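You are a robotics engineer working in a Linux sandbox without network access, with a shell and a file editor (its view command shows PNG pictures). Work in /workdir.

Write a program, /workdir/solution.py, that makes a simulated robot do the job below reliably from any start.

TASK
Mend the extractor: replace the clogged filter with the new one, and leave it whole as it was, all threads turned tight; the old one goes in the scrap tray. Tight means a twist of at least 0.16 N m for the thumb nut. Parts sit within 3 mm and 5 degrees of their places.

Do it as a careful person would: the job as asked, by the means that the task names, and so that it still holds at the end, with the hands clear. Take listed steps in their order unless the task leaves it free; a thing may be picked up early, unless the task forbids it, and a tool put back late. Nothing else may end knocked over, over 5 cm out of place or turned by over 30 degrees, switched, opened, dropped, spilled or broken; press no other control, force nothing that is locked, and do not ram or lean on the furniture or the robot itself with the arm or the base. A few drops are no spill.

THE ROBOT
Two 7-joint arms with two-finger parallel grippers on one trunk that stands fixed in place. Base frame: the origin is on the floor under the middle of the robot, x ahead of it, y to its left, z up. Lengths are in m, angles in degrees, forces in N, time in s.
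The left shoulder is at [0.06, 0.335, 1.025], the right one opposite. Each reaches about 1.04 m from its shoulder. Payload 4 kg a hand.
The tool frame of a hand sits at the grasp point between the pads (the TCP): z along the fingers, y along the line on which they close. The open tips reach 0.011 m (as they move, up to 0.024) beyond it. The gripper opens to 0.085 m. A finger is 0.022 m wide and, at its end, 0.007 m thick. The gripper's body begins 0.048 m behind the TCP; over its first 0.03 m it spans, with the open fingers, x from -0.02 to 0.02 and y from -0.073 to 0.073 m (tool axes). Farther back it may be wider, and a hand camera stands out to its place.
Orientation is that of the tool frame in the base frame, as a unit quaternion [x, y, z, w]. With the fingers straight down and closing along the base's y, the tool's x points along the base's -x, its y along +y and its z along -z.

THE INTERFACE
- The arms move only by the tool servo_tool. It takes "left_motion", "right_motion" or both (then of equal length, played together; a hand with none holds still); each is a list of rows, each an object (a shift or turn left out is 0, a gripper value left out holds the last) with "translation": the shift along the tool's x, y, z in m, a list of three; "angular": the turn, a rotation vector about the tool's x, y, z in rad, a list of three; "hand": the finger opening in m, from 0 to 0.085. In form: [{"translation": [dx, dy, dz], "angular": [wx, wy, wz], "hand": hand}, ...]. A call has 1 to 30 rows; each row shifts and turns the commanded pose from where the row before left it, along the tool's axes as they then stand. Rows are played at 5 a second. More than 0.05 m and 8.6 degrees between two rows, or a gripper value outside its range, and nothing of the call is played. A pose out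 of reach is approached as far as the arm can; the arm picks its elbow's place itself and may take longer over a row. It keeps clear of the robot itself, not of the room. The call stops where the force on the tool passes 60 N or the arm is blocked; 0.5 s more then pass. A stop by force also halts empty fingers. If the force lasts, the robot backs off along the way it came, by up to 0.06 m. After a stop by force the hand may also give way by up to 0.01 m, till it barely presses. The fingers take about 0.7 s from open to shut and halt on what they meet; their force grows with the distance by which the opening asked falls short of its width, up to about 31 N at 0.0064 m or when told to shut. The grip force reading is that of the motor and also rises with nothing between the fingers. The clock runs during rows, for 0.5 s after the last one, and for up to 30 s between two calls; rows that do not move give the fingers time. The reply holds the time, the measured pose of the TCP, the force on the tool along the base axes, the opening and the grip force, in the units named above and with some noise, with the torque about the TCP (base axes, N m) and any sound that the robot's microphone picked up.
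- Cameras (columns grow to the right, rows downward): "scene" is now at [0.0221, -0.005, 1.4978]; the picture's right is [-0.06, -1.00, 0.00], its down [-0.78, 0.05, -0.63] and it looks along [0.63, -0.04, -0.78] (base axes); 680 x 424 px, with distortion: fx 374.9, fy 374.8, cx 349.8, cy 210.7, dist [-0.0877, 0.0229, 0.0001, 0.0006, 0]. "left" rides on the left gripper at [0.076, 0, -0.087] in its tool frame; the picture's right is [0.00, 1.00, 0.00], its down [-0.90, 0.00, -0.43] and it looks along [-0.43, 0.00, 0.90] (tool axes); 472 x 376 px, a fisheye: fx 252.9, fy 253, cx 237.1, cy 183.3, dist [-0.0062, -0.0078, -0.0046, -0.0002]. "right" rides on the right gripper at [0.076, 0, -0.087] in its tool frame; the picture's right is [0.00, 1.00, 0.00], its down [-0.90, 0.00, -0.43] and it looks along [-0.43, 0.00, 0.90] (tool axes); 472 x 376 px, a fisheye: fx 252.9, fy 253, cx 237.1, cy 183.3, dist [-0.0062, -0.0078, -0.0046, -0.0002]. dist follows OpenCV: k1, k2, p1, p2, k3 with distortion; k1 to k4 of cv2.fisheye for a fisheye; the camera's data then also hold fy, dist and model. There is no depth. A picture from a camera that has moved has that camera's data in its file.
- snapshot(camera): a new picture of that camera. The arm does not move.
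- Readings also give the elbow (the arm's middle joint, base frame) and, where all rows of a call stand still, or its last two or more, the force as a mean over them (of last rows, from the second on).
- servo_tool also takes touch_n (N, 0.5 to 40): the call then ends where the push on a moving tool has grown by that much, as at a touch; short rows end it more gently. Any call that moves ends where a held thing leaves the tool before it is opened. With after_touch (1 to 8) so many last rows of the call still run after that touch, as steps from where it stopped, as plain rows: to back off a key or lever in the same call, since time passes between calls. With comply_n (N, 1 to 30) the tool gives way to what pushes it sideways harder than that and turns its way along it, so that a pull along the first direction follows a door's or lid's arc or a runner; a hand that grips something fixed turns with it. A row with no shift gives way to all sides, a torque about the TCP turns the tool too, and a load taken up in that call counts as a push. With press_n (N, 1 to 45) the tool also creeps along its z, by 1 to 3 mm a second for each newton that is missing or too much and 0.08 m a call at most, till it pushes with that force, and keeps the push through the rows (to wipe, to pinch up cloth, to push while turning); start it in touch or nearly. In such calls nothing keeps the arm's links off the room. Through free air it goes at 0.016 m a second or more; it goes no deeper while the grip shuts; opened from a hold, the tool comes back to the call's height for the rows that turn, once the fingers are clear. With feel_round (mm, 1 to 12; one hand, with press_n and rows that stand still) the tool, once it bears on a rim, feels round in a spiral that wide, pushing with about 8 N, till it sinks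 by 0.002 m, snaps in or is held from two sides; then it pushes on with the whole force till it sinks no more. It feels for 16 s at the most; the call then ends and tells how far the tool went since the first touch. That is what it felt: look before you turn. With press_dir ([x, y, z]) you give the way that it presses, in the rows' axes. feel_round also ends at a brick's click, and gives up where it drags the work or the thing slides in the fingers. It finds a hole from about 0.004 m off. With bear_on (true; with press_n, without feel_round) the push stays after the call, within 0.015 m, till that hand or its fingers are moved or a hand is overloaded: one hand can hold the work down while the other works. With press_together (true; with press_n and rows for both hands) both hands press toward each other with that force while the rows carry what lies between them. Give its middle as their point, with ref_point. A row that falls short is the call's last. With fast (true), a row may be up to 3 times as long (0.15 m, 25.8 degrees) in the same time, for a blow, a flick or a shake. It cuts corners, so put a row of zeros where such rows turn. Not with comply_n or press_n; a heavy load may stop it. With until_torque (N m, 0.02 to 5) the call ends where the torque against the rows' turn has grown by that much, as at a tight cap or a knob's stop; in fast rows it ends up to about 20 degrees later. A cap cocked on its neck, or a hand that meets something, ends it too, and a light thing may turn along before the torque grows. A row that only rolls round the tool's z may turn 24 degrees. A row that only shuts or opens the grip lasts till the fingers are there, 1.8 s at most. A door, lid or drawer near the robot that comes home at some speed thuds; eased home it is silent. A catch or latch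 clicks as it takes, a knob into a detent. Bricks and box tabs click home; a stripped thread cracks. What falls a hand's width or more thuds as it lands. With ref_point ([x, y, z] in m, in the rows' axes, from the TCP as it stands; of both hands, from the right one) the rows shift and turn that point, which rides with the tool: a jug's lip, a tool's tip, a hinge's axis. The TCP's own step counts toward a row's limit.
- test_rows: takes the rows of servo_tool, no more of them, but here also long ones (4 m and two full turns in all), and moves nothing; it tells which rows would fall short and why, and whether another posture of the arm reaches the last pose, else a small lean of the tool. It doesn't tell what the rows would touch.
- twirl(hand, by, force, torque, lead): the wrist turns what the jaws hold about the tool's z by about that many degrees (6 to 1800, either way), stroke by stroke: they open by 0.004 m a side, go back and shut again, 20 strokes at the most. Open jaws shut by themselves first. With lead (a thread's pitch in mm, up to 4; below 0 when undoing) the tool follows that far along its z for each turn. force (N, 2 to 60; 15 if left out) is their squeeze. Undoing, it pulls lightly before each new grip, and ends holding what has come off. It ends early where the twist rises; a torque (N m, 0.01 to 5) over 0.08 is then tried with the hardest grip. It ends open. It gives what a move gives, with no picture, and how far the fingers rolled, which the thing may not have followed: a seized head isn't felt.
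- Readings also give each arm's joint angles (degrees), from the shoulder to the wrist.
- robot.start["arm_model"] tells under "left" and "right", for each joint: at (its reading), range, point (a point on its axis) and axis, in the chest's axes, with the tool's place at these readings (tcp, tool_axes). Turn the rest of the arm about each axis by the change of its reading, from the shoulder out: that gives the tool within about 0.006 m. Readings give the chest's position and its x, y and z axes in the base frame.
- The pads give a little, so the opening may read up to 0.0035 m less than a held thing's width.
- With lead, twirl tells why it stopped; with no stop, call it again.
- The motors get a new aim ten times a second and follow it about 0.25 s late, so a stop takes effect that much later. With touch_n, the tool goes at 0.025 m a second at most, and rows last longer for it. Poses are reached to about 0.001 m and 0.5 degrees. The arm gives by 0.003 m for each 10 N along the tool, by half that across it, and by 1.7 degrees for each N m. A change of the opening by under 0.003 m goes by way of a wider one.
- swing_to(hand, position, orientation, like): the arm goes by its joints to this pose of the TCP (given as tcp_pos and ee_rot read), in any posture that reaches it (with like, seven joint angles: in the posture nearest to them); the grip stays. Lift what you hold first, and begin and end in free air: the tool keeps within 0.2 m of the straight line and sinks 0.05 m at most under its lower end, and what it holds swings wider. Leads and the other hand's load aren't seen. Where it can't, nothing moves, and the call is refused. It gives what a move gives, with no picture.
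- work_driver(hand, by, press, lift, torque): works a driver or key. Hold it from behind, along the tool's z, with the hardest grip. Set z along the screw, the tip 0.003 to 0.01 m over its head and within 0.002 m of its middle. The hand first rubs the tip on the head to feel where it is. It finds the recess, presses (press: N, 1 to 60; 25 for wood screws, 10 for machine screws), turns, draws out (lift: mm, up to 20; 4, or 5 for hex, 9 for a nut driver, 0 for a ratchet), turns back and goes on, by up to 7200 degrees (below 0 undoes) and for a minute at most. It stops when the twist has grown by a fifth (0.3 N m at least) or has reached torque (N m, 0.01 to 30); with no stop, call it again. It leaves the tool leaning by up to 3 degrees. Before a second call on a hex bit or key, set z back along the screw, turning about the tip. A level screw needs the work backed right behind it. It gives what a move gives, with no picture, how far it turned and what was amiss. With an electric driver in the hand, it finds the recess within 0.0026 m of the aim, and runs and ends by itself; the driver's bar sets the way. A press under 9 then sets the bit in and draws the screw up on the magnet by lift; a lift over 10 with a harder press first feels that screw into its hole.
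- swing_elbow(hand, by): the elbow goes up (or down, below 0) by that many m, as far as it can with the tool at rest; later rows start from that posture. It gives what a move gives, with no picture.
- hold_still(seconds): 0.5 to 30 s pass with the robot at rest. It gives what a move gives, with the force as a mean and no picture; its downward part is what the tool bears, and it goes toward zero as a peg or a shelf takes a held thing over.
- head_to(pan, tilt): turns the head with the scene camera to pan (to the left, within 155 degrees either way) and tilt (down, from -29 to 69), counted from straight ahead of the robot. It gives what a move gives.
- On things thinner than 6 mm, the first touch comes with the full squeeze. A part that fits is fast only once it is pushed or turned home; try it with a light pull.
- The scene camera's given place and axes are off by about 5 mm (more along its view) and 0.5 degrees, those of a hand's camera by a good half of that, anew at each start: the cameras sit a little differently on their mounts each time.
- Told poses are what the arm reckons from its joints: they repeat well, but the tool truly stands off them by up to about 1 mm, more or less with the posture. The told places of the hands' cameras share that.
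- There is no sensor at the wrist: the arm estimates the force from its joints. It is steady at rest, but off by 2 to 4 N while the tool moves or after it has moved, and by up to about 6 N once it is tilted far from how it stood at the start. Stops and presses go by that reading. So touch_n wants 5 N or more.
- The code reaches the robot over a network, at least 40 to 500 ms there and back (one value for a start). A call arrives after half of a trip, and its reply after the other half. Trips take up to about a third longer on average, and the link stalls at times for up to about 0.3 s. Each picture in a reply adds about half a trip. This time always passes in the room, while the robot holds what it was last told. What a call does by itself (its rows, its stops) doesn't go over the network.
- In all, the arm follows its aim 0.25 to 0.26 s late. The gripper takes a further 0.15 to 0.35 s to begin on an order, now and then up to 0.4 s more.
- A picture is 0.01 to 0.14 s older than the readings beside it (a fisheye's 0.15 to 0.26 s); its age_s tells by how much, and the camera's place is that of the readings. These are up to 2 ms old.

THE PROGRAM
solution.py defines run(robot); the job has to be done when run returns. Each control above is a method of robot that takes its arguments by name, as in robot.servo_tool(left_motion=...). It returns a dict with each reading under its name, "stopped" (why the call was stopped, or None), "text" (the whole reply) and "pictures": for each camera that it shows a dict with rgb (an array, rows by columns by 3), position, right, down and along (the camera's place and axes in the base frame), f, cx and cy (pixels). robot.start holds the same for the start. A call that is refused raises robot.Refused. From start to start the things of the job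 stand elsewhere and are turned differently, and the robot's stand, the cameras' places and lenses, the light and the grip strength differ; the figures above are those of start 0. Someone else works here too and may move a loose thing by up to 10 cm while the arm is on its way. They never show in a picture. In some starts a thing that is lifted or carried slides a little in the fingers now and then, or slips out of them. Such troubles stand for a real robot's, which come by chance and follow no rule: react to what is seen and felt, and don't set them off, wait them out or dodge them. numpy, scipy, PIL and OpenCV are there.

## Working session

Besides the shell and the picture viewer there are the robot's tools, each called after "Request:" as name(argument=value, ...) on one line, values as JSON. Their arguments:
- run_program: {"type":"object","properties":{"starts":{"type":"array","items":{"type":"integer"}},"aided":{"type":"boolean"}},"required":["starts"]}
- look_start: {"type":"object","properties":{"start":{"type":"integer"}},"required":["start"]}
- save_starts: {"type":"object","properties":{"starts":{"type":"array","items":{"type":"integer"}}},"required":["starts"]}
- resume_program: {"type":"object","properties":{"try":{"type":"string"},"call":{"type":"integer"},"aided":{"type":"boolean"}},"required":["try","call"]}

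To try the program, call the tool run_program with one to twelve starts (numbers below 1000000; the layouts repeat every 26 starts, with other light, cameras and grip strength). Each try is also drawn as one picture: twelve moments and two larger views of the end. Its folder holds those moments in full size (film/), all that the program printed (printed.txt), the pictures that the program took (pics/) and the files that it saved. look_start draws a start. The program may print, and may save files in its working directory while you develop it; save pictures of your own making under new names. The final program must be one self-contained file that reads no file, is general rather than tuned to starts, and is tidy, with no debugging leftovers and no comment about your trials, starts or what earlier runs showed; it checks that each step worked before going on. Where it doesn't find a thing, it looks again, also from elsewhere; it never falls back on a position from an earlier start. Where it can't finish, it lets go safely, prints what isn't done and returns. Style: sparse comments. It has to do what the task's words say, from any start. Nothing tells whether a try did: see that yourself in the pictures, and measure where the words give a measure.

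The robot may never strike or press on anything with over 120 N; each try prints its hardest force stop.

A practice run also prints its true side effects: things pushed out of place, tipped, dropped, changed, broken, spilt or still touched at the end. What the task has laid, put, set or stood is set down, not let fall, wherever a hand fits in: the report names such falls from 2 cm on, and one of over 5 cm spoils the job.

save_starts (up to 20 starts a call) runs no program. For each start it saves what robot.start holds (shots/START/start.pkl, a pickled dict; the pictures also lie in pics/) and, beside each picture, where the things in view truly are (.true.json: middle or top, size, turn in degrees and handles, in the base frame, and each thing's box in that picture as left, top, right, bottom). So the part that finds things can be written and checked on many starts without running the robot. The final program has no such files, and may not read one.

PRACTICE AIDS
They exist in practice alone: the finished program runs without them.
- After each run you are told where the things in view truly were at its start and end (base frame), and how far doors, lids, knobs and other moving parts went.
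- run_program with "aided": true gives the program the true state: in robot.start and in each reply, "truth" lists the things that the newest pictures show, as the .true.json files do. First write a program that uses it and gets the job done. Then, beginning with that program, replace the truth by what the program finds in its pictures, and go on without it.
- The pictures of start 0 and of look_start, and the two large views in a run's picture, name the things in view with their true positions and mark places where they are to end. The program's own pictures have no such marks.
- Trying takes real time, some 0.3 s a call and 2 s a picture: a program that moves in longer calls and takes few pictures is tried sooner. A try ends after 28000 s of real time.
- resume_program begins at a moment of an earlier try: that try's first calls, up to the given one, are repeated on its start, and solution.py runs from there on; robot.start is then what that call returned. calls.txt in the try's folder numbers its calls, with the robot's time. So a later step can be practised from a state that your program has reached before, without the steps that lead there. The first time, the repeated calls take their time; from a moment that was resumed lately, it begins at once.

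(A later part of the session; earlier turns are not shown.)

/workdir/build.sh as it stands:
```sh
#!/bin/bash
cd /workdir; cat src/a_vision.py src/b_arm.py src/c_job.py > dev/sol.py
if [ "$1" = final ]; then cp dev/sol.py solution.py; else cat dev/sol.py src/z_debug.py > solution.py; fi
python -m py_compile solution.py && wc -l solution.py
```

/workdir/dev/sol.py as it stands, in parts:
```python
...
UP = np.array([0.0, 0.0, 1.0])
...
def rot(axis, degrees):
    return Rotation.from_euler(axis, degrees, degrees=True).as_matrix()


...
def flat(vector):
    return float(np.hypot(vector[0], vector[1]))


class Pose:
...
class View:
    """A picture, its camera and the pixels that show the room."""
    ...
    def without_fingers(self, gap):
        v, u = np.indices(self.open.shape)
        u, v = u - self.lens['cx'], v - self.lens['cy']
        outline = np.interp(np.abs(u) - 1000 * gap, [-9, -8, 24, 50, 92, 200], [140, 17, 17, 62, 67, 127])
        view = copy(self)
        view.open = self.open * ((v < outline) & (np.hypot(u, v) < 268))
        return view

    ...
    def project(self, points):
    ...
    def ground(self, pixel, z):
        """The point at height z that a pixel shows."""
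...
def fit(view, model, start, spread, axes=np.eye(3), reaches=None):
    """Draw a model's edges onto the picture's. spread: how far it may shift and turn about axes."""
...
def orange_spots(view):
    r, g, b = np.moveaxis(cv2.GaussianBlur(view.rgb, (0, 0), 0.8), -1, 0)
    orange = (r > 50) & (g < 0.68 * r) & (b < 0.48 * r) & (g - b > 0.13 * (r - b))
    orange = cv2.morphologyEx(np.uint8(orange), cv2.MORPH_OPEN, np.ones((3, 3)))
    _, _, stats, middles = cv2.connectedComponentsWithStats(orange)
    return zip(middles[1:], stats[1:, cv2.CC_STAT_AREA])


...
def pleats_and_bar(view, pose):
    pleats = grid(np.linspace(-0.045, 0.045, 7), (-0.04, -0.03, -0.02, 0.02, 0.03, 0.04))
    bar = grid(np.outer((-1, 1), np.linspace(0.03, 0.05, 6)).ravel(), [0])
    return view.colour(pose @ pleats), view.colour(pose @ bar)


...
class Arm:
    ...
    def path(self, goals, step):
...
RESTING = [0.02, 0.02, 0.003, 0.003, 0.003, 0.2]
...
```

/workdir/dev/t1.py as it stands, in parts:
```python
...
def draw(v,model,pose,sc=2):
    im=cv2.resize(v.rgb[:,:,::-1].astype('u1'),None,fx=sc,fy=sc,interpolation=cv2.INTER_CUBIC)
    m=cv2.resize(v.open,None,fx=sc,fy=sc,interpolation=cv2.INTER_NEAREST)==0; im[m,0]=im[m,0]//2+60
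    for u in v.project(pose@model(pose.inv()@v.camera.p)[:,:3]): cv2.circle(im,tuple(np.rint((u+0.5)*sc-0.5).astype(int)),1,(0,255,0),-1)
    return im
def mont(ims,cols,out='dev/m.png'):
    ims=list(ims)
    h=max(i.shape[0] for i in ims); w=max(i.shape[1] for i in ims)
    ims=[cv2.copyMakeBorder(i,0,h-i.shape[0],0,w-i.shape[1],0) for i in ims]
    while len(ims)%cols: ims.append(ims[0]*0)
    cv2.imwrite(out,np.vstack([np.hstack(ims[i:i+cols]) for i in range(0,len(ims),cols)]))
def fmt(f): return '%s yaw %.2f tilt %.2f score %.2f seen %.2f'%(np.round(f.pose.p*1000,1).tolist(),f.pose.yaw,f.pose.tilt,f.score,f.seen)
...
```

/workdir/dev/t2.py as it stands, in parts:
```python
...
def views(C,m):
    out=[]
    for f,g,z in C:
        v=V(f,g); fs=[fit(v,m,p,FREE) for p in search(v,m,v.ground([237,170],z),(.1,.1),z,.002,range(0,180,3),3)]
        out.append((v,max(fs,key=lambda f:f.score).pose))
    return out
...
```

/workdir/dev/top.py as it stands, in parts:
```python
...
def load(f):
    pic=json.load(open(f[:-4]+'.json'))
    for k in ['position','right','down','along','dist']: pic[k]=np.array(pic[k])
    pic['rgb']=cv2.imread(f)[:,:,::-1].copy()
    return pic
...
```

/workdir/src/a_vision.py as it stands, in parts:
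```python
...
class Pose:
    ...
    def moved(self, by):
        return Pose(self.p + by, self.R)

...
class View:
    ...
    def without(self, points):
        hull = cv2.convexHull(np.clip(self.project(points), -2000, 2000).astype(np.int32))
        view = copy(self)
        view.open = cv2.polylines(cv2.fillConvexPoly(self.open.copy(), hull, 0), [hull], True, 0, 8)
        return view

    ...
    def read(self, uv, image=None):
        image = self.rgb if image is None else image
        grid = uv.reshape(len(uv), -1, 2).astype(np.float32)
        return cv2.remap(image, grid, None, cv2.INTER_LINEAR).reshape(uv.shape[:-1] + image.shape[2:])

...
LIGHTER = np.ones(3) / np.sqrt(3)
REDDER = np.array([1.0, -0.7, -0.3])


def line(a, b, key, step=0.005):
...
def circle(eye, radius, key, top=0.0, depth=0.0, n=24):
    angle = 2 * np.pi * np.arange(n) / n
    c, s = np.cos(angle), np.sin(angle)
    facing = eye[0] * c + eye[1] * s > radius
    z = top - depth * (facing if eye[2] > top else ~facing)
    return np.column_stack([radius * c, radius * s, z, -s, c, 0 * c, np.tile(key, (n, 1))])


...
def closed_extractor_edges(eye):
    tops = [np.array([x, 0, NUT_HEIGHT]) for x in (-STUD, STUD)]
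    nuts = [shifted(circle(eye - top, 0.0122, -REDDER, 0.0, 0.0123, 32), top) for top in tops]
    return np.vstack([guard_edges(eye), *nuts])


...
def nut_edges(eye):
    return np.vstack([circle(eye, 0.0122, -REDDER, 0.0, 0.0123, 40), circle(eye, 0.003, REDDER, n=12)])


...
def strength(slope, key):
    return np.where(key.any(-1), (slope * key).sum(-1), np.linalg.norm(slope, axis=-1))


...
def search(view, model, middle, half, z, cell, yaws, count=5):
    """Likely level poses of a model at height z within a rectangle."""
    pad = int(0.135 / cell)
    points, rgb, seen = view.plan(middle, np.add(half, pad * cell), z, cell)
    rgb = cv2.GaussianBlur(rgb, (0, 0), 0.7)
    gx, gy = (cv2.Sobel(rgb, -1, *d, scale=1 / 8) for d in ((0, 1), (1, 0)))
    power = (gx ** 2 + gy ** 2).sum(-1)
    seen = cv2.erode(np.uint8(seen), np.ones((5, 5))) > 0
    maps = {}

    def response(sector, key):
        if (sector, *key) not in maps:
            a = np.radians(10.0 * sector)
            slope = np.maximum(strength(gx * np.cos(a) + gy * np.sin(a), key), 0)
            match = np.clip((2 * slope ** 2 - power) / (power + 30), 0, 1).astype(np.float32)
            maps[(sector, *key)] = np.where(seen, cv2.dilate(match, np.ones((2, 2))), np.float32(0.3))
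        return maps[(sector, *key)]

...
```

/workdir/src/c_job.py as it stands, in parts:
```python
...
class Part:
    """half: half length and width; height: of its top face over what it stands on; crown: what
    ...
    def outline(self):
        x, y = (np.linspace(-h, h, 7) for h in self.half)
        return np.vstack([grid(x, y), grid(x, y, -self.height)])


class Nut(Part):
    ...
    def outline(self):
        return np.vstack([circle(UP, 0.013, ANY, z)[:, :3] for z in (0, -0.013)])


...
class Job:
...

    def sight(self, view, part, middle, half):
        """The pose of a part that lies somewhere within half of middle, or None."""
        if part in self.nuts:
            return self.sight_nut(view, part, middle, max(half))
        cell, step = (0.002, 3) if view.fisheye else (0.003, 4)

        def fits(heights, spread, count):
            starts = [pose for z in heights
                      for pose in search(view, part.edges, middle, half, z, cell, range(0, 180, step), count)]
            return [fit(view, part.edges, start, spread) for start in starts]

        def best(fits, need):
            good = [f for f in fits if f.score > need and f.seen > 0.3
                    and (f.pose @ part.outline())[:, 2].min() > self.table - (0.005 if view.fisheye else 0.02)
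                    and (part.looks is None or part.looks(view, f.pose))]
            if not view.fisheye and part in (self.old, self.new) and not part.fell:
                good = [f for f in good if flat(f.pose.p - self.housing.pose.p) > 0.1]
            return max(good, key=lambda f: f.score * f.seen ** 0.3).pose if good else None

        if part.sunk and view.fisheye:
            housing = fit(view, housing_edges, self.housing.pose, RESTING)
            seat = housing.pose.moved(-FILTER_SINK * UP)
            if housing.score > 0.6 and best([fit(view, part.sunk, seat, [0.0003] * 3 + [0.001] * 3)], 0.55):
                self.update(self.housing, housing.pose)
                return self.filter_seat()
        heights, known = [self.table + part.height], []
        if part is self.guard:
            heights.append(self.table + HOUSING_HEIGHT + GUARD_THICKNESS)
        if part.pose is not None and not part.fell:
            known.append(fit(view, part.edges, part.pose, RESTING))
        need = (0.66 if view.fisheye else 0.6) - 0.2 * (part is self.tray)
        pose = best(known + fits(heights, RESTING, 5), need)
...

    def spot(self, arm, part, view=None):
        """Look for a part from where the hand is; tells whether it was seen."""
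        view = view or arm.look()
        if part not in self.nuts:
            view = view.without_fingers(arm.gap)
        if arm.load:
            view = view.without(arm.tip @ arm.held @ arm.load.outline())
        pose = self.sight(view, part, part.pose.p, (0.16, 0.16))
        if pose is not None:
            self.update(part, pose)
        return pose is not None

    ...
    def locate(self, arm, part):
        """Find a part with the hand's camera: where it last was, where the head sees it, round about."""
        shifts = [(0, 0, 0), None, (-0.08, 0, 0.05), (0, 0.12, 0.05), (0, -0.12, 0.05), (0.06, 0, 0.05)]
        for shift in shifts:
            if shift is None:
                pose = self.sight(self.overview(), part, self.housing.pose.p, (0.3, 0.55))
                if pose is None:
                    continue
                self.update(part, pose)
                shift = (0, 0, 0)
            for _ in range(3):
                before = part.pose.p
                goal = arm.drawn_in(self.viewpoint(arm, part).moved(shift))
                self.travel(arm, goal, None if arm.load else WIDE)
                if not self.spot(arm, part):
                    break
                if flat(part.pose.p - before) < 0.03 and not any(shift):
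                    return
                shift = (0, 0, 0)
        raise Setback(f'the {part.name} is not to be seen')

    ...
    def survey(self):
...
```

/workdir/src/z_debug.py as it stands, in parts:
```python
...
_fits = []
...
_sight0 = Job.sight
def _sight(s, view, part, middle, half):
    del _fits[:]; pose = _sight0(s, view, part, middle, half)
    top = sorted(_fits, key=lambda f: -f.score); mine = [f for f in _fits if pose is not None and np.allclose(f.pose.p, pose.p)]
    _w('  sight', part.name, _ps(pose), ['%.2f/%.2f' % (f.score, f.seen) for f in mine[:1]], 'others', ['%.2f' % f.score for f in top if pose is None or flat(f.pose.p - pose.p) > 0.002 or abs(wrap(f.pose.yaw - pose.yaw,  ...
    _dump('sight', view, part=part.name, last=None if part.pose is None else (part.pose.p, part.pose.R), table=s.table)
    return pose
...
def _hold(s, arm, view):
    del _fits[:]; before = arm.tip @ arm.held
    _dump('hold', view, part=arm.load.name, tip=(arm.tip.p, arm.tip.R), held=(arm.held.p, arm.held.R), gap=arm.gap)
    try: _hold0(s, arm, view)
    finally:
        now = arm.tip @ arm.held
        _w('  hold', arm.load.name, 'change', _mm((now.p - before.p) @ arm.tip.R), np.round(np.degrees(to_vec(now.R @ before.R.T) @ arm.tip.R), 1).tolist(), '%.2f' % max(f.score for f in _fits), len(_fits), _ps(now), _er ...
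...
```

```bash
cd /workdir; grep -v '  servo\|  hold_' runs/012_start0/log.txt | awk '$1>410' | head -48 | cut -c1-170; for s in 3 16; do grep -v '  servo\|  hold_' runs/012_start$s/log.txt | head -17 | cut -c1-170; done; ls runs/012_start3/pics | grep png | head -12 | tr '\n' ' ';  ls runs/012_start16/pics | grep png | head -12 | tr '\n' ' '; ls runs/012_start0/pics | grep png | tail -32 | tr '\n' ' '
```

```text
 412.4 #138 locate right guard
 415.6 #141   sight guard [492.2, -48.1, 745.0] y89.8 t0.0 ['0.83/1.00'] others ['0.62', '0.58'] 11 ERR [-0.8, -0.1, 1.0] true yaw -90.0 tilt 0
 415.6 #141 locate left extractor
 425.0 #145   sight extractor [648.2, 45.9, 817.7] y90.2 t0.0 ['0.87/0.87'] others ['0.72', '0.61'] 6 ERR [1.2, 0.9, -0.3] true yaw -90.0 tilt 0
 425.0 #145 locate left clogged filter
 428.5 #148   sight clogged filter [648.1, 45.7, 803.9] y90.2 t0.0 [] others [] 2 ERR [1.1, 0.7, -0.1] true yaw -90.0 tilt 0
 428.5 #148 pick left clogged filter
 432.1 #151   sight clogged filter [648.2, 45.8, 803.7] y90.2 t0.0 [] others [] 2 ERR [1.2, 0.8, -0.3] true yaw -90.0 tilt 0
 441.5 #156 take_up left clogged filter
 446.8 #160   hold clogged filter change [0.2, -0.0, 0.1] [0.0, 0.0, 0.0] 0.89 1 [648.0, 46.4, 872.8] y90.3 t0.0 ERR [-0.0, 0.4, -0.2] true yaw -89.0 tilt 0
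 446.8 #160 locate left scrap tray
 451.8 #163   sight scrap tray [625.8, 273.5, 769.7] y3.9 t0.0 ['0.58/0.65'] others ['0.00', '0.00'] 6 ERR [18.8, 1.5, -0.3] true yaw -86.0 tilt 0
 451.8 #163 set_down left [613.9, 272.7, 755.7] y3.9 t0.0 
 456.6 #166   hold clogged filter change [-0.1, -0.0, -0.3] [0.0, -0.6, -0.3] 0.91 1 [614.0, 272.9, 790.8] y94.2 t0.5 ERR [1.0, 0.9, -0.2] true yaw -86.0 tilt 0
 461.6 #168 release left
 465.9 #170 locate left clogged filter
 470.1 #174   sight clogged filter [614.2, 272.3, 755.8] y93.9 t0.0 ['0.92/1.00'] others ['0.57', '0.56'] 7 ERR [0.2, 0.3, -0.2] true yaw -86.0 tilt 0
 470.1 #174 locate left scrap tray
 473.7 #177   sight scrap tray [607.9, 272.4, 769.2] y3.8 t0.0 ['0.97/0.95'] others ['0.52', '0.46'] 6 ERR [-0.1, 0.4, -0.8] true yaw -86.0 tilt 0
 473.7 #177 locate right new filter
 480.8 #181   sight new filter [569.3, -231.4, 751.6] y45.6 t0.0 ['0.91/1.00'] others ['0.52', '0.46'] 7 ERR [-0.7, 0.6, -0.4] true yaw 46.0 tilt 0
 480.8 #181 pick right new filter [648.2, 45.8, 803.7] y90.2 t0.0
 485.9 #184   sight new filter None [] others ['0.72', '0.60'] 28 
 485.9 #184 !! pick Setback('the new filter is no longer there')
 485.9 #184 recover
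 492.3 #186 locate right new filter
 495.7 #189   sight new filter [569.2, -231.8, 751.6] y45.6 t0.0 ['0.90/1.00'] others ['0.57', '0.51'] 7 ERR [-0.8, 0.2, -0.4] true yaw 46.0 tilt 0
 495.7 #189 pick right new filter [648.2, 45.8, 803.7] y90.2 t0.0
 500.8 #192   sight new filter None [] others ['0.73', '0.64'] 28 
 500.8 #192 !! pick Setback('the new filter is no longer there')
 500.8 #192 recover
 507.3 #194 locate right new filter
 510.7 #197   sight new filter [569.4, -231.5, 751.7] y45.6 t0.0 ['0.91/1.00'] others ['0.55', '0.53'] 7 ERR [-0.6, 0.5, -0.3] true yaw 46.0 tilt 0
 510.7 #197 pick right new filter [648.2, 45.8, 803.7] y90.2 t0.0
 515.8 #200   sight new filter None [] others ['0.78', '0.73'] 28 
 515.8 #200 !! pick Setback('the new filter is no longer there')
 515.8 #200 recover
 521.9 #202 locate right new filter
 525.3 #205   sight new filter [569.3, -231.7, 751.7] y45.6 t0.0 ['0.93/1.00'] others ['0.56', '0.55'] 7 ERR [-0.7, 0.3, -0.3] true yaw 46.0 tilt 0
 525.3 #205 pick right new filter [648.2, 45.8, 803.7] y90.2 t0.0
 530.4 #208   sight new filter None [] others ['0.73', '0.64'] 28 
 530.4 #208 !! pick Setback('the new filter is no longer there')
 530.4 #208 recover
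 536.6 #210 locate right new filter
 540.0 #213   sight new filter [569.4, -231.7, 751.8] y45.6 t0.0 ['0.92/1.00'] others ['0.52', '0.52'] 7 ERR [-0.6, 0.3, -0.2] true yaw 46.0 tilt 0
 540.0 #213 pick right new filter [648.2, 45.8, 803.7] y90.2 t0.0
 545.1 #216   sight new filter None [] others ['0.72', '0.65'] 28 
 545.1 #216 !! pick Setback('the new filter is no longer there')
   0.0 #0 survey
   7.8 #4   sight new filter [620.6, -213.3, 747.4] y24.0 t0.0 ['0.98/1.00'] others ['0.78', '0.71'] 5 ERR [9.6, -7.3, -4.6] true yaw 24.0 tilt 0
   7.8 #4   sight scrap tray [659.2, 177.3, 765.1] y7.8 t0.0 ['0.79/1.00'] others ['0.63', '0.46'] 5 
   7.8 #4 calibrate right
  23.2 #10 feel_level right 
  30.4 #14   camera [80.6, -0.4, -116.4] table 0.7404000958930792 shift [-5.2, 7.6, 2.9] [698.6, -5.3, 822.4] y89.9 t0.0
  30.4 #14 calibrate left
  47.5 #21   camera [75.1, 0.6, -108.5] table 0.7404000958930792 shift [-5.2, 7.6, 2.9] [697.9, -5.3, 822.4] y89.8 t0.0
  47.5 #21 unscrew left thumb nut
  47.5 #21 locate left guard
  50.4 #24   sight guard [697.9, -5.2, 822.2] y89.8 t0.1 ['0.76/0.88'] others ['0.56', '0.56'] 11 ERR [-0.1, -0.2, 0.2] true yaw -90.0 tilt 0
  54.2 #27   sight thumb nut None [] others ['0.50'] 1 
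  54.2 #27 !! unscrew Setback('the thumb nut is not seen on its stud')
  54.2 #27 recover
  57.4 #29 unscrew left thumb nut
  57.4 #29 locate left guard
  60.1 #32   sight guard [698.0, -5.0, 822.4] y89.8 t0.0 ['0.78/0.88'] others ['0.57', '0.57'] 11 ERR [-0.0, 0.0, 0.4] true yaw -90.0 tilt 0
   0.0 #0 survey
   8.1 #4   sight new filter [723.0, -138.7, 755.8] y8.8 t0.0 ['0.97/1.00'] others ['0.78', '0.77'] 5 ERR [9.0, 2.3, 3.8] true yaw 9.0 tilt 0
   8.1 #4   sight scrap tray [645.5, 278.7, 773.2] y178.7 t0.0 ['0.60/1.00'] others ['0.41', '0.41'] 5 ERR [10.5, 2.7, 3.2] true yaw -91.0 tilt 0
   8.1 #4 calibrate left
  24.2 #10 feel_level left 
  32.8 #14   camera [79.1, 1.3, -108.0] table 0.7391 shift [-8.0, -0.4, -6.5] [698.0, 95.7, 821.1] y89.8 t0.0
  32.8 #14 calibrate right
  50.3 #21   camera [79.9, -0.8, -112.8] table 0.7391 shift [-8.0, -0.4, -6.5] [698.2, 94.2, 821.1] y89.8 t0.0
  50.3 #21 unscrew left thumb nut
  50.3 #21 locate left guard
  60.4 #25   sight guard [698.0, 95.6, 821.0] y89.9 t0.1 ['0.79/0.87'] others ['0.57', '0.55'] 11 ERR [0.0, 0.6, -1.0] true yaw -90.0 tilt 0
  64.6 #28   sight thumb nut None [] others ['0.55'] 1 
  64.6 #28 !! unscrew Setback('the thumb nut is not seen on its stud')
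  64.6 #28 recover
  66.5 #29 unscrew left thumb nut
  66.5 #29 locate left guard
  69.5 #32   sight guard [698.2, 95.6, 821.0] y89.8 t0.1 ['0.79/0.86'] others ['0.53', '0.52'] 11 ERR [0.2, 0.6, -1.0] true yaw -90.0 tilt 0
000_left.png 000_right.png 000_scene.png 005_scene.png 009_right.png 013_right.png 024_left.png 028_left.png 031_left.png 035_left.png 041_left.png 044_left.png 000_left.png 000_right.png 000_scene.png 005_scene.png 009_left.png 013_left.png 024_right.png 028_right.png 033_left.png 037_left.png 042_left.png 046_left.png 136_right.png 139_right.png 148_right.png 151_right.png 154_right.png 162_right.png 165_right.png 174_right.png 178_left.png 181_left.png 184_left.png 194_left.png 197_left.png 200_left.png 209_left.png 212_left.png 216_right.png 219_right.png 225_right.png 228_right.png 233_right.png 237_right.png 242_right.png 245_right.png 250_right.png 254_right.png 259_right.png 262_right.png 267_right.png 271_right.png 276_right.png 279_right.png 
```

```bash
cd /workdir; cat > dev/rp.py <<'E'
import sys,pickle,glob,os; sys.path[:0]=['dev']
import sol
from sol import *
from t1 import draw,mont,fmt
from top import load
def records(run):
    d=glob.glob(f'runs/{run}')[0]
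    snaps=[int(l.split()[0]) for l in open(d+'/calls.txt') if l.strip().endswith('snapshot')]
    pics=[f for f in sorted(glob.glob(d+'/pics/*.png')) if not os.path.basename(f).startswith('000')]
    m=dict(zip(snaps,pics)); out=[]
    with open(d+'/views.pkl','rb') as f:
        while True:
            try: r=pickle.load(f)
            except EOFError: break
            r['file']=m[max(k for k in m if k<=r['n'])]; out.append(r)
    return out
def view(r,gap=None):
    v=View(load(r['file'])); v.camera=Pose(r['p'],r['R'])
    if 'open' in r: v.open=np.float32(np.unpackbits(r['open']).reshape(v.open.shape))
    elif gap: v=v.without_fingers(gap)
    return v
def get(run,n,k=0): return [r for r in records(run) if r['n']==n][k]
def crop(v,model,pose,sc=4,h=45):
    im=draw(v,model,pose,sc); c=(v.project(pose.p)*sc).astype(int); h*=sc
    im=cv2.copyMakeBorder(im,h,h,h,h,0); return im[c[1]:c[1]+2*h,c[0]:c[0]+2*h]
E
cat > /tmp/a.py <<'E'
import sys; sys.path[:0]=['dev']
from rp import *
ims=[]
for run,n in (('012_start3',27),('012_start16',28),('012_start0',29)):
    r=get(run,n); v=view(r); p=Pose(*r['last'])
    for px,area in orange_spots(v):
        top=v.ground(px,p.p[2]-.006)+.006*UP; print(px,area,top-p.p)
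        if flat(top-p.p)<.02:
            f=fit(v,nut_edges,Pose(top),[0.01, 0.01, 0.0008, 0.005, 0.005, 1e-3]); print(fmt(f)); ims.append(crop(v,nut_edges,f.pose))
    print(fmt(fit(v,nut_edges,p,[0.01, 0.01, 0.0008, 0.005, 0.005, 1e-3])))
r=get('012_start0',184); v=view(r,.03); p=Pose(*r['last']); f=fit(v,new_filter_edges,p,RESTING); print(fmt(f),pleats_and_bar(v,f.pose))
mont(ims,3); cv2.imwrite('/tmp/m.png',draw(v,new_filter_edges,f.pose))
E
python /tmp/a.py
```

```text
[235.44610282 212.03758983] 1809 [4.98824529e-04 7.89654503e-05 0.00000000e+00]
[698.4, 67.8, 840.3] yaw 0.00 tilt 0.02 score 0.50 seen 1.00
[354.80693069 192.37128713] 202 [-0.06871596 -0.01184799  0.        ]
[ 16.671875 202.3125  ] 64 [ 0.17075594 -0.00157019  0.        ]
[194.  228.5] 12 [0.02500603 0.01178044 0.        ]
[274.58333333 233.25      ] 36 [-0.02271745  0.01525967  0.        ]
[274.5 243. ] 18 [-0.02328372  0.02281451  0.        ]
[275. 250.] 9 [-0.02408459  0.02855521  0.        ]
[ 29.75438596 257.77192982] 57 [0.18949095 0.05767228 0.        ]
[275.  255.5] 12 [-0.02449521  0.03325748  0.        ]
[698.4, 67.8, 840.4] yaw 0.00 tilt 0.02 score 0.50 seen 1.00
[235.81818182 217.16491841] 1716 [-0.00033173 -0.00040017  0.        ]
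[697.7, 168.1, 839.2] yaw -0.00 tilt 0.02 score 0.55 seen 1.00
[364.00458716 195.50458716] 218 [-0.07623212 -0.01381438  0.        ]
[697.7, 168.1, 839.3] yaw -0.00 tilt 0.02 score 0.55 seen 1.00Traceback (most recent call last):
  File "/tmp/a.py", line 5, in <module>
    r=get(run,n); v=view(r); p=Pose(*r['last'])
  File "/workdir/dev/rp.py", line 22, in get
    def get(run,n,k=0): return [r for r in records(run) if r['n']==n][k]
                               ~~~~~~~~~~~~~~~~~~~~~~~~~~~~~~~~~~~~~~^^^
IndexError: list index out of range
```

View /workdir/dev/m.png

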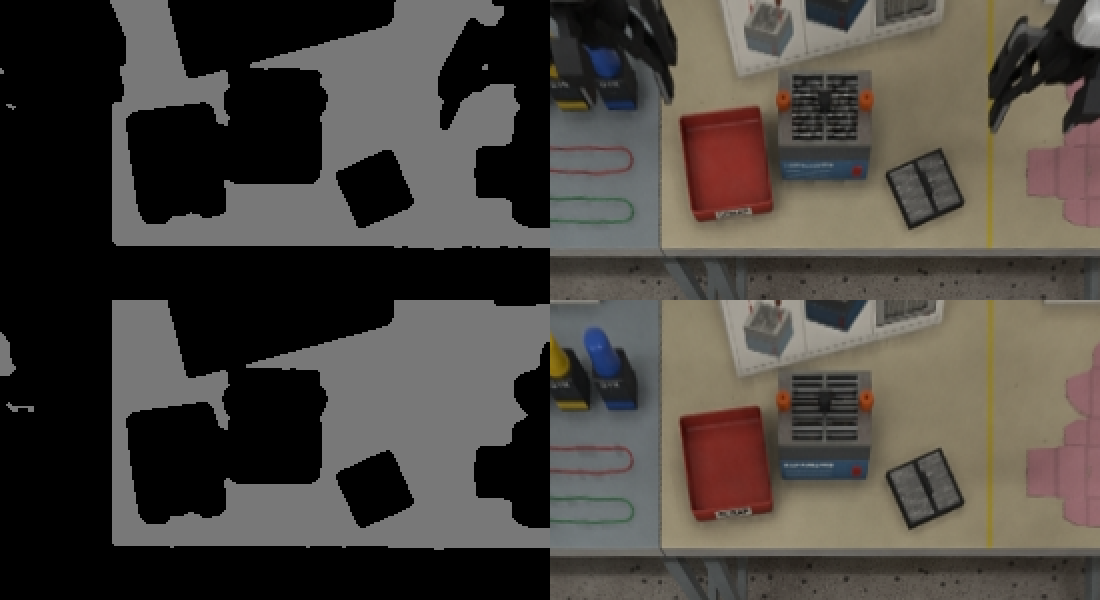

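View /tmp/m.png

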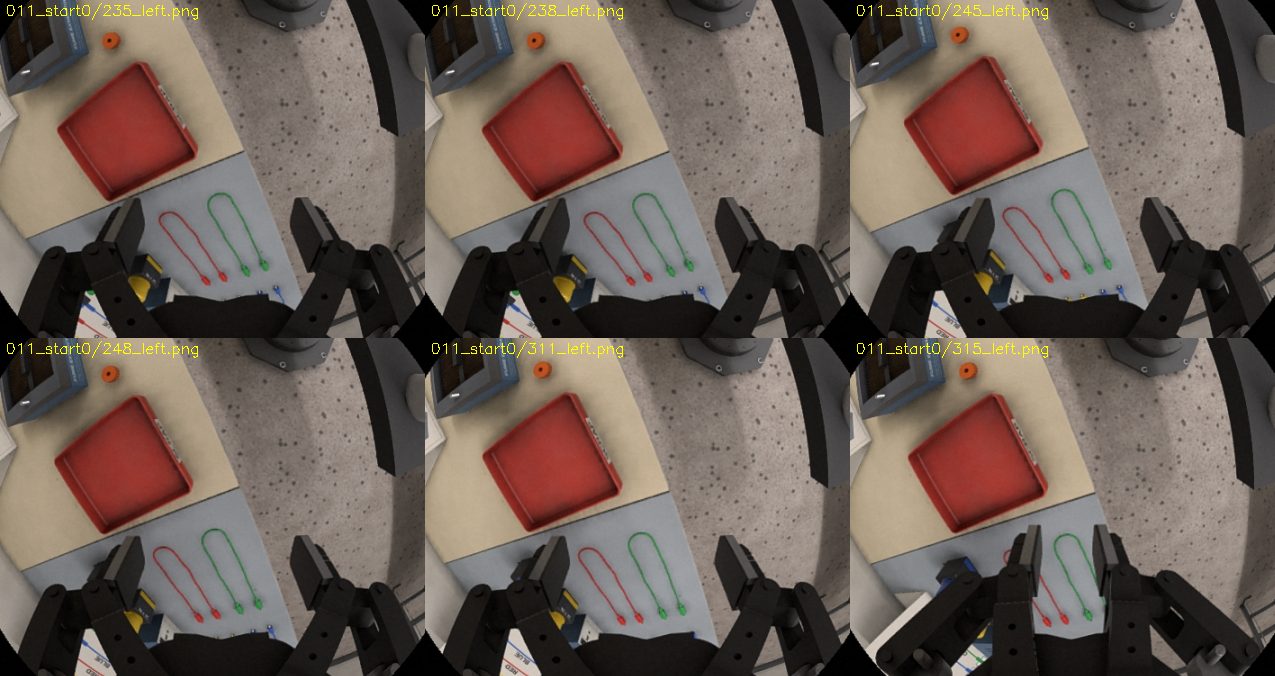

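```bash
cd /workdir; sed -i "s/,('012_start0',29)//" /tmp/a.py; sed -i "s/^mont(ims,3); cv2.imwrite.*/ims.append(draw(v,new_filter_edges,f.pose)); mont([np.vstack(ims[:2]),ims[2]],2)/" /tmp/a.py; python /tmp/a.py | tail -1
```

```text
[569.9, -232.1, 752.1] yaw 45.51 tilt 0.04 score 0.72 seen 0.77 (array([74.648926, 70.739746, 66.91455 ], dtype=float32), array([67.237305, 65.74805 , 65.68848 ], dtype=float32))
```

View /workdir/dev/m.png

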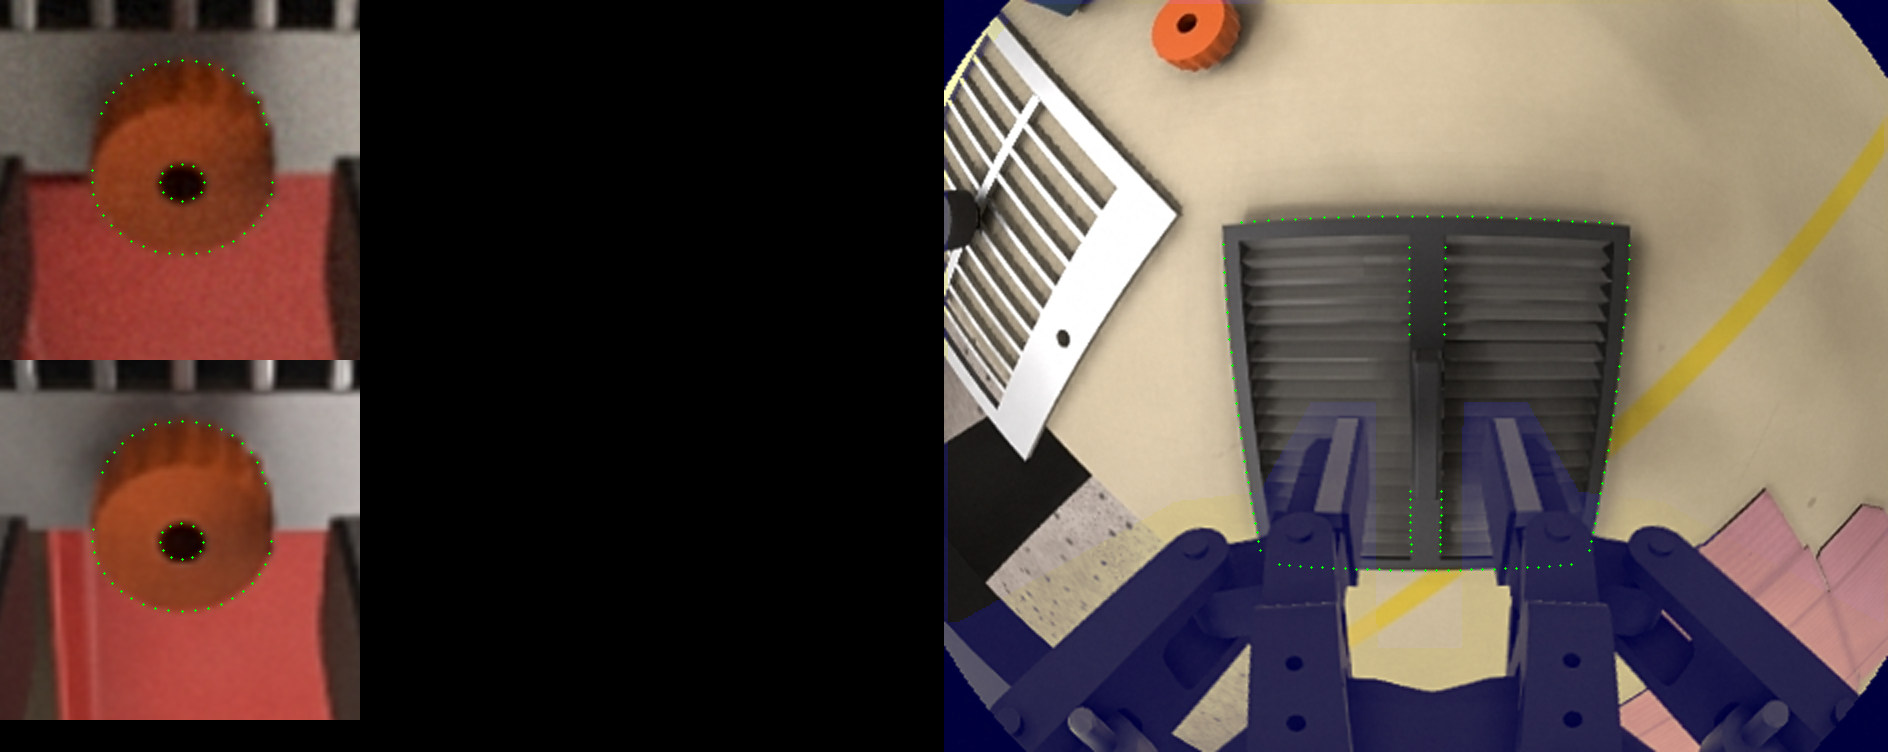

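```bash
cd /workdir; cat > /tmp/a.py <<'E'
import sys; sys.path[:0]=['dev']
from rp import *
ims=[]
r=get('012_start0',163); v=view(r,.008); p=Pose(*r['last']); print(p.p)
f=fit(v,tray_edges,p,RESTING); print(fmt(f)); ims.append(draw(v,tray_edges,Pose([.607,.272,.77],rot('z',4))))
r=get('012_start0',177); v=view(r,.085); p=Pose(*r['last']);ims.append(draw(v,tray_edges,Pose([.608,.272,.77],rot('z',4))))
mont(ims,2)
E
python /tmp/a.py
```

```text
[0.62231562 0.27535726 0.76652202]
[625.8, 273.5, 769.8] yaw 3.89 tilt 0.01 score 0.42 seen 0.93
```

View /workdir/dev/m.png

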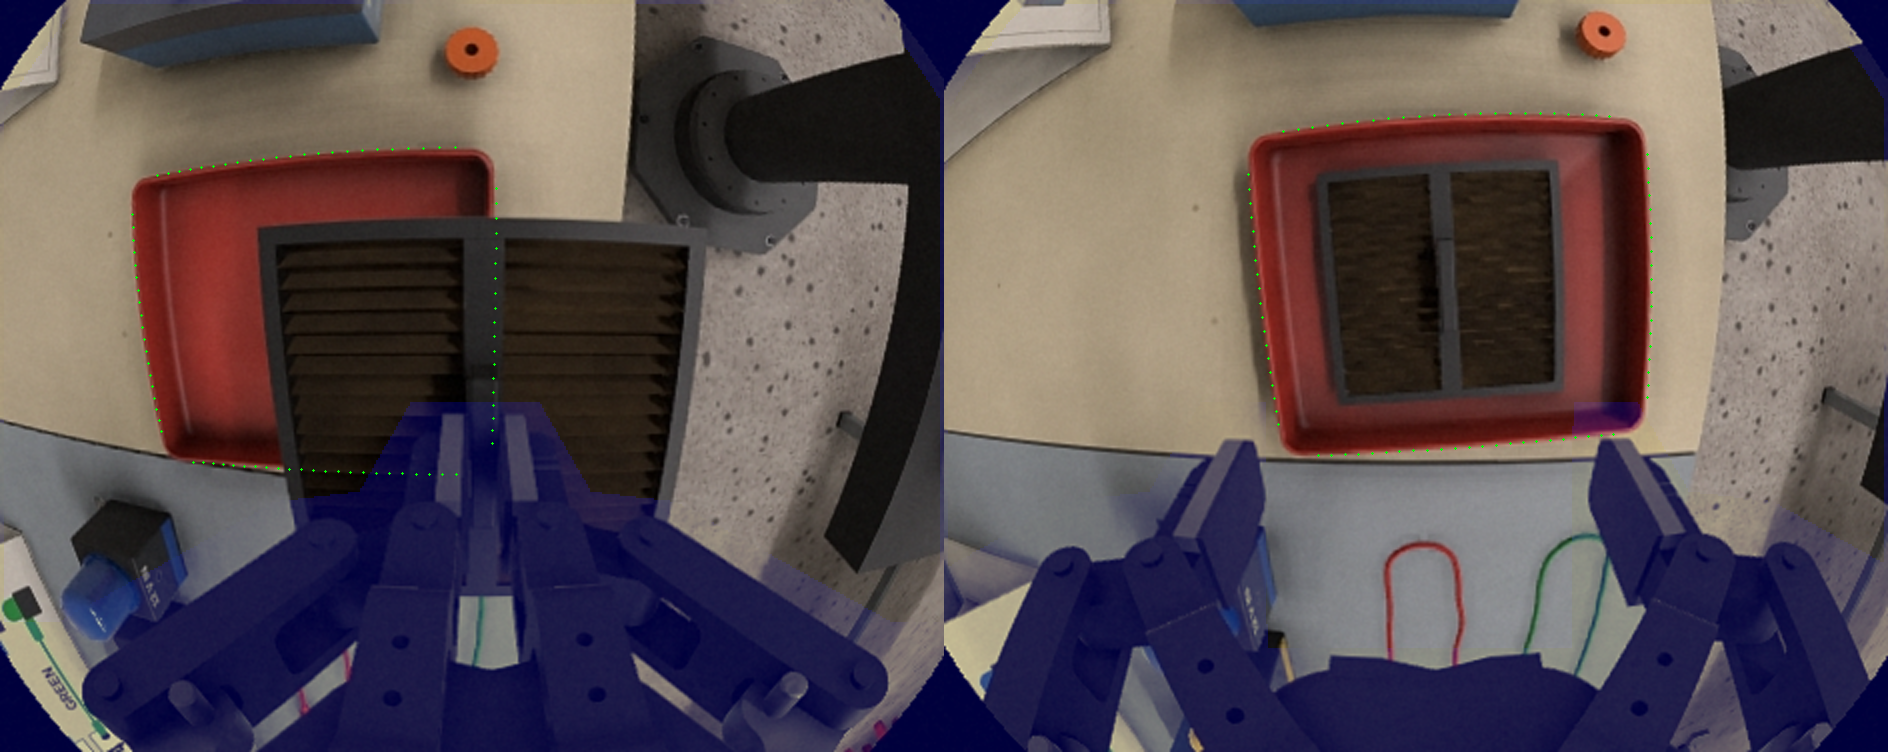

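```bash
cd /workdir; python - <<'E'
p='src/a_vision.py'; s=open(p).read()
s=s.replace('''    power = (gx ** 2 + gy ** 2).sum(-1)
''','')
s=s.replace('''            slope = np.maximum(strength(gx * np.cos(a) + gy * np.sin(a), key), 0)
            match = np.clip((2 * slope ** 2 - power) / (power + 30), 0, 1).astype(np.float32)
''','''            across = np.maximum(strength(gx * np.cos(a) + gy * np.sin(a), key), 0) ** 2
            along = strength(gy * np.cos(a) - gx * np.sin(a), key) ** 2
            match = np.clip((across - along) / (across + along + 30), 0, 1).astype(np.float32)
''')
s=s.replace("REDDER = np.array([1.0, -0.7, -0.3])\n","REDDER = np.array([1.0, -0.7, -0.3])\nBLUER = np.array([-0.4, -0.3, 1.3])\n")
s=s.replace("circle(eye - top, 0.0122, -REDDER, 0.0, 0.0123, 32)","circle(eye - top, 0.0122, -REDDER, 0.0, 0.0123, 32)")
s=s.replace("np.vstack([circle(eye, 0.0122, -REDDER, 0.0, 0.0123, 40), circle","np.vstack([circle(eye, 0.0122, BLUER, 0.0, 0.0123, 40), circle")
open(p,'w').write(s)

p='src/c_job.py'; s=open(p).read()
s=s.replace('''        def best(fits, need):
            good = [f for f in fits if f.score > need and f.seen > 0.3
                    and (f.pose @ part.outline())[:, 2].min() > self.table - (0.005 if view.fisheye else 0.02)
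                    and (part.looks is None or part.looks(view, f.pose))]
''','''        def plausible(f, need):
            if f.seen < 0.3 or (f.pose @ part.outline())[:, 2].min() < self.table - (0.005 if view.fisheye else 0.02):
                return False
            if part.close_up and np.linalg.norm(f.pose.p - part.pose.p) < 0.02:
                return f.score > need - 0.08
            return f.score > need and (part.looks is None or part.looks(view, f.pose))

        def best(fits, need):
            good = [f for f in fits if plausible(f, need)]
''')
s=s.replace("if part.close_up and np.linalg.norm(f.pose.p - part.pose.p) < 0.02:","if expected and np.linalg.norm(f.pose.p - part.pose.p) < 0.02:")
s=s.replace('''    def sight(self, view, part, middle, half):
        """The pose of a part that lies somewhere within half of middle, or None."""
''','''    def sight(self, view, part, middle, half, expected=False):
        """The pose of a part within half of middle, or None. expected: it was just seen there."""
''')
s=s.replace('''            if housing.score > 0.6 and best([fit(view, part.sunk, seat, [0.0003] * 3 + [0.001] * 3)], 0.55):
''','''            if housing.score > 0.6 and plausible(fit(view, part.sunk, seat, [0.0003] * 3 + [0.001] * 3), 0.55):
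''')
s=s.replace('''    def spot(self, arm, part, view=None):''','''    def spot(self, arm, part, view=None, expected=True):''')
s=s.replace("pose = self.sight(view, part, part.pose.p, (0.16, 0.16))","pose = self.sight(view, part, part.pose.p, (0.16, 0.16), expected)")
s=s.replace('''                if not self.spot(arm, part):
                    break
                if flat(part.pose.p - before) < 0.03''','''                if not self.spot(arm, part, expected=False):
                    break
                if flat(part.pose.p - before) < 0.03''')
open(p,'w').write(s)

p='src/z_debug.py'; s=open(p).read()
s=s.replace("def _sight(s, view, part, middle, half):\n    del _fits[:]; pose = _sight0(s, view, part, middle, half)",
"""def _sight(s, view, part, middle, half, *more):
    state = dict(parts=[(None if q.pose is None else (q.pose.p, q.pose.R), q.fell, getattr(q, 'on_stud', None)) for q in s.parts], index=s.parts.index(part), args=(middle, half, *more), open=np.packbits(view.open > 0), truth=_S['truth'])
    del _fits[:]; pose = _sight0(s, view, part, middle, half, *more)""")
s=s.replace("table=s.table)","table=s.table, got=None if pose is None else (pose.p, pose.R), **state)")
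s=s.replace("gap=arm.gap)\n","gap=arm.gap, truth=_S['truth'])\n")
open(p,'w').write(s)
E
./build.sh; cat > /tmp/a.py <<'E'
import sys; sys.path[:0]=['dev']
from rp import *
class Fake:
    Refused=RuntimeError
for run in ('012_start3','012_start16','012_start0','011_start0'):
  for r in records(run):
    if r['part']=='thumb nut' and 'last' in r:
        v=view(r); p=Pose(*r['last'])
        for px,area in orange_spots(v):
            top=v.ground(px,p.p[2]-.006)+.006*UP
            if flat(top-p.p)<.012 and area>100:
                print(run,r['n'],fmt(fit(v,nut_edges,Pose(top),[0.01, 0.01, 0.0008, 0.005, 0.005, 1e-3])))
        if run[-2:]!='t0': break
r=get('012_start0',163); v=view(r,.008); h=get('012_start0',160); v=v.without(Pose([0,0,0]).p+ (Pose(*h['tip']).moved(v.camera.p-h['p'])@Pose(*h['held'])@Part('',0,(.059,.059),.012).outline()))
for s in search(v,tray_edges,r['last'][0],(.16,.16),.77,.002,range(0,180,3)): print(fmt(fit(v,tray_edges,s,RESTING)))
for i in range(26):
    r=Fake(); r.start=pickle.load(open(f'shots/{i}/start.pkl','rb')); j=Job(r)
    v=View(r.start['pictures']['scene']); j.overview=lambda pan=0: v
    import json
    T=json.load(open(glob.glob(f'shots/{i}/pics/*scene*.true.json')[0])); T=T if isinstance(T,list) else T.get('things',T); T={t['name']:np.array(t['centre']) for t in T}
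    try: j.survey()
    except Setback: print(i,'fail',j.guard.pose is not None,j.new.pose is not None); continue
    e=j.guard.pose.p-T['filter guard']+.008*UP
    print(i,np.round(e*1000),np.round((j.new.pose.p-T['new filter']-e)*1000),np.round((j.tray.pose.p-T['scrap tray']-.015*UP-e)*1000) if 'scrap tray' in T else '')
E
python /tmp/a.py
```

```text
1315 solution.py
012_start3 27 [698.4, 67.9, 840.2] yaw -0.00 tilt 0.02 score 0.69 seen 1.00
012_start16 28 [697.6, 168.2, 838.9] yaw 0.00 tilt 0.02 score 0.86 seen 1.00
012_start0 28 [648.5, 118.2, 839.7] yaw 0.00 tilt 0.02 score 0.70 seen 1.00
012_start0 32 [647.7, 119.8, 839.6] yaw -0.00 tilt 0.02 score 0.84 seen 1.00
012_start0 39 [647.3, 119.9, 841.9] yaw -0.00 tilt 0.00 score 0.85 seen 1.00
012_start0 46 [647.3, 120.1, 844.2] yaw 0.00 tilt 0.03 score 0.86 seen 1.00
012_start0 52 [647.1, 118.6, 845.5] yaw -0.00 tilt 0.02 score 0.63 seen 1.00
012_start0 70 [533.4, 134.9, 757.8] yaw 0.00 tilt 0.02 score 0.92 seen 1.00
012_start0 77 [648.1, -27.7, 840.0] yaw 0.00 tilt 0.02 score 0.93 seen 1.00
012_start0 81 [648.0, -27.9, 839.8] yaw -0.00 tilt 0.01 score 0.51 seen 1.00
012_start0 86 [647.6, -28.0, 842.7] yaw 0.00 tilt 0.01 score 0.55 seen 1.00
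012_start0 92 [647.5, -28.1, 845.0] yaw 0.00 tilt 0.01 score 0.57 seen 1.00
012_start0 100 [648.0, -27.7, 846.2] yaw -0.00 tilt 0.01 score 0.63 seen 1.00
012_start0 117 [605.2, -96.1, 757.9] yaw -0.00 tilt 0.03 score 0.87 seen 1.00
011_start0 29 [648.5, 118.0, 839.8] yaw -0.00 tilt 0.02 score 0.71 seen 1.00
011_start0 36 [648.0, 119.7, 839.5] yaw -0.00 tilt 0.01 score 0.82 seen 1.00
011_start0 48 [648.0, 119.6, 841.7] yaw -0.00 tilt 0.03 score 0.84 seen 1.00
011_start0 59 [648.1, 119.7, 844.0] yaw 0.00 tilt 0.03 score 0.86 seen 1.00
011_start0 67 [648.1, 118.6, 845.6] yaw -0.00 tilt 0.02 score 0.67 seen 1.00
011_start0 92 [547.7, 134.6, 757.4] yaw -0.00 tilt 0.01 score 0.90 seen 1.00
011_start0 100 [635.3, -37.7, 840.0] yaw -0.00 tilt 0.02 score 0.88 seen 1.00
011_start0 106 [635.1, -37.7, 839.8] yaw -0.00 tilt 0.02 score 0.54 seen 1.00
011_start0 119 [634.8, -38.1, 842.9] yaw 0.00 tilt 0.00 score 0.65 seen 1.00
011_start0 131 [634.9, -37.7, 845.2] yaw 0.00 tilt 0.01 score 0.70 seen 1.00
011_start0 142 [635.3, -37.9, 846.1] yaw 0.00 tilt 0.02 score 0.64 seen 1.00
011_start0 164 [604.3, -96.2, 757.8] yaw -0.00 tilt 0.02 score 0.79 seen 1.00
[607.8, 272.3, 769.7] yaw 3.78 tilt 0.02 score 0.96 seen 0.61
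[621.5, 288.2, 770.0] yaw 93.78 tilt 0.01 score 0.80 seen 0.57
[625.9, 273.5, 769.9] yaw 3.87 tilt 0.00 score 0.57 seen 0.63
[644.3, 274.7, 770.0] yaw 3.83 tilt 0.00 score 0.48 seen 0.65
[583.4, 270.8, 770.0] yaw 3.66 tilt 0.00 score 0.55 seen 0.56Traceback (most recent call last):
  File "/tmp/a.py", line 20, in <module>
    T=json.load(open(glob.glob(f'shots/{i}/pics/*scene*.true.json')[0])); T=T if isinstance(T,list) else T.get('things',T); T={t['name']:np.array(t['centre']) for t in T}
                                                                                                                                                  ~^^^^^^^^^^
KeyError: 'centre'
```

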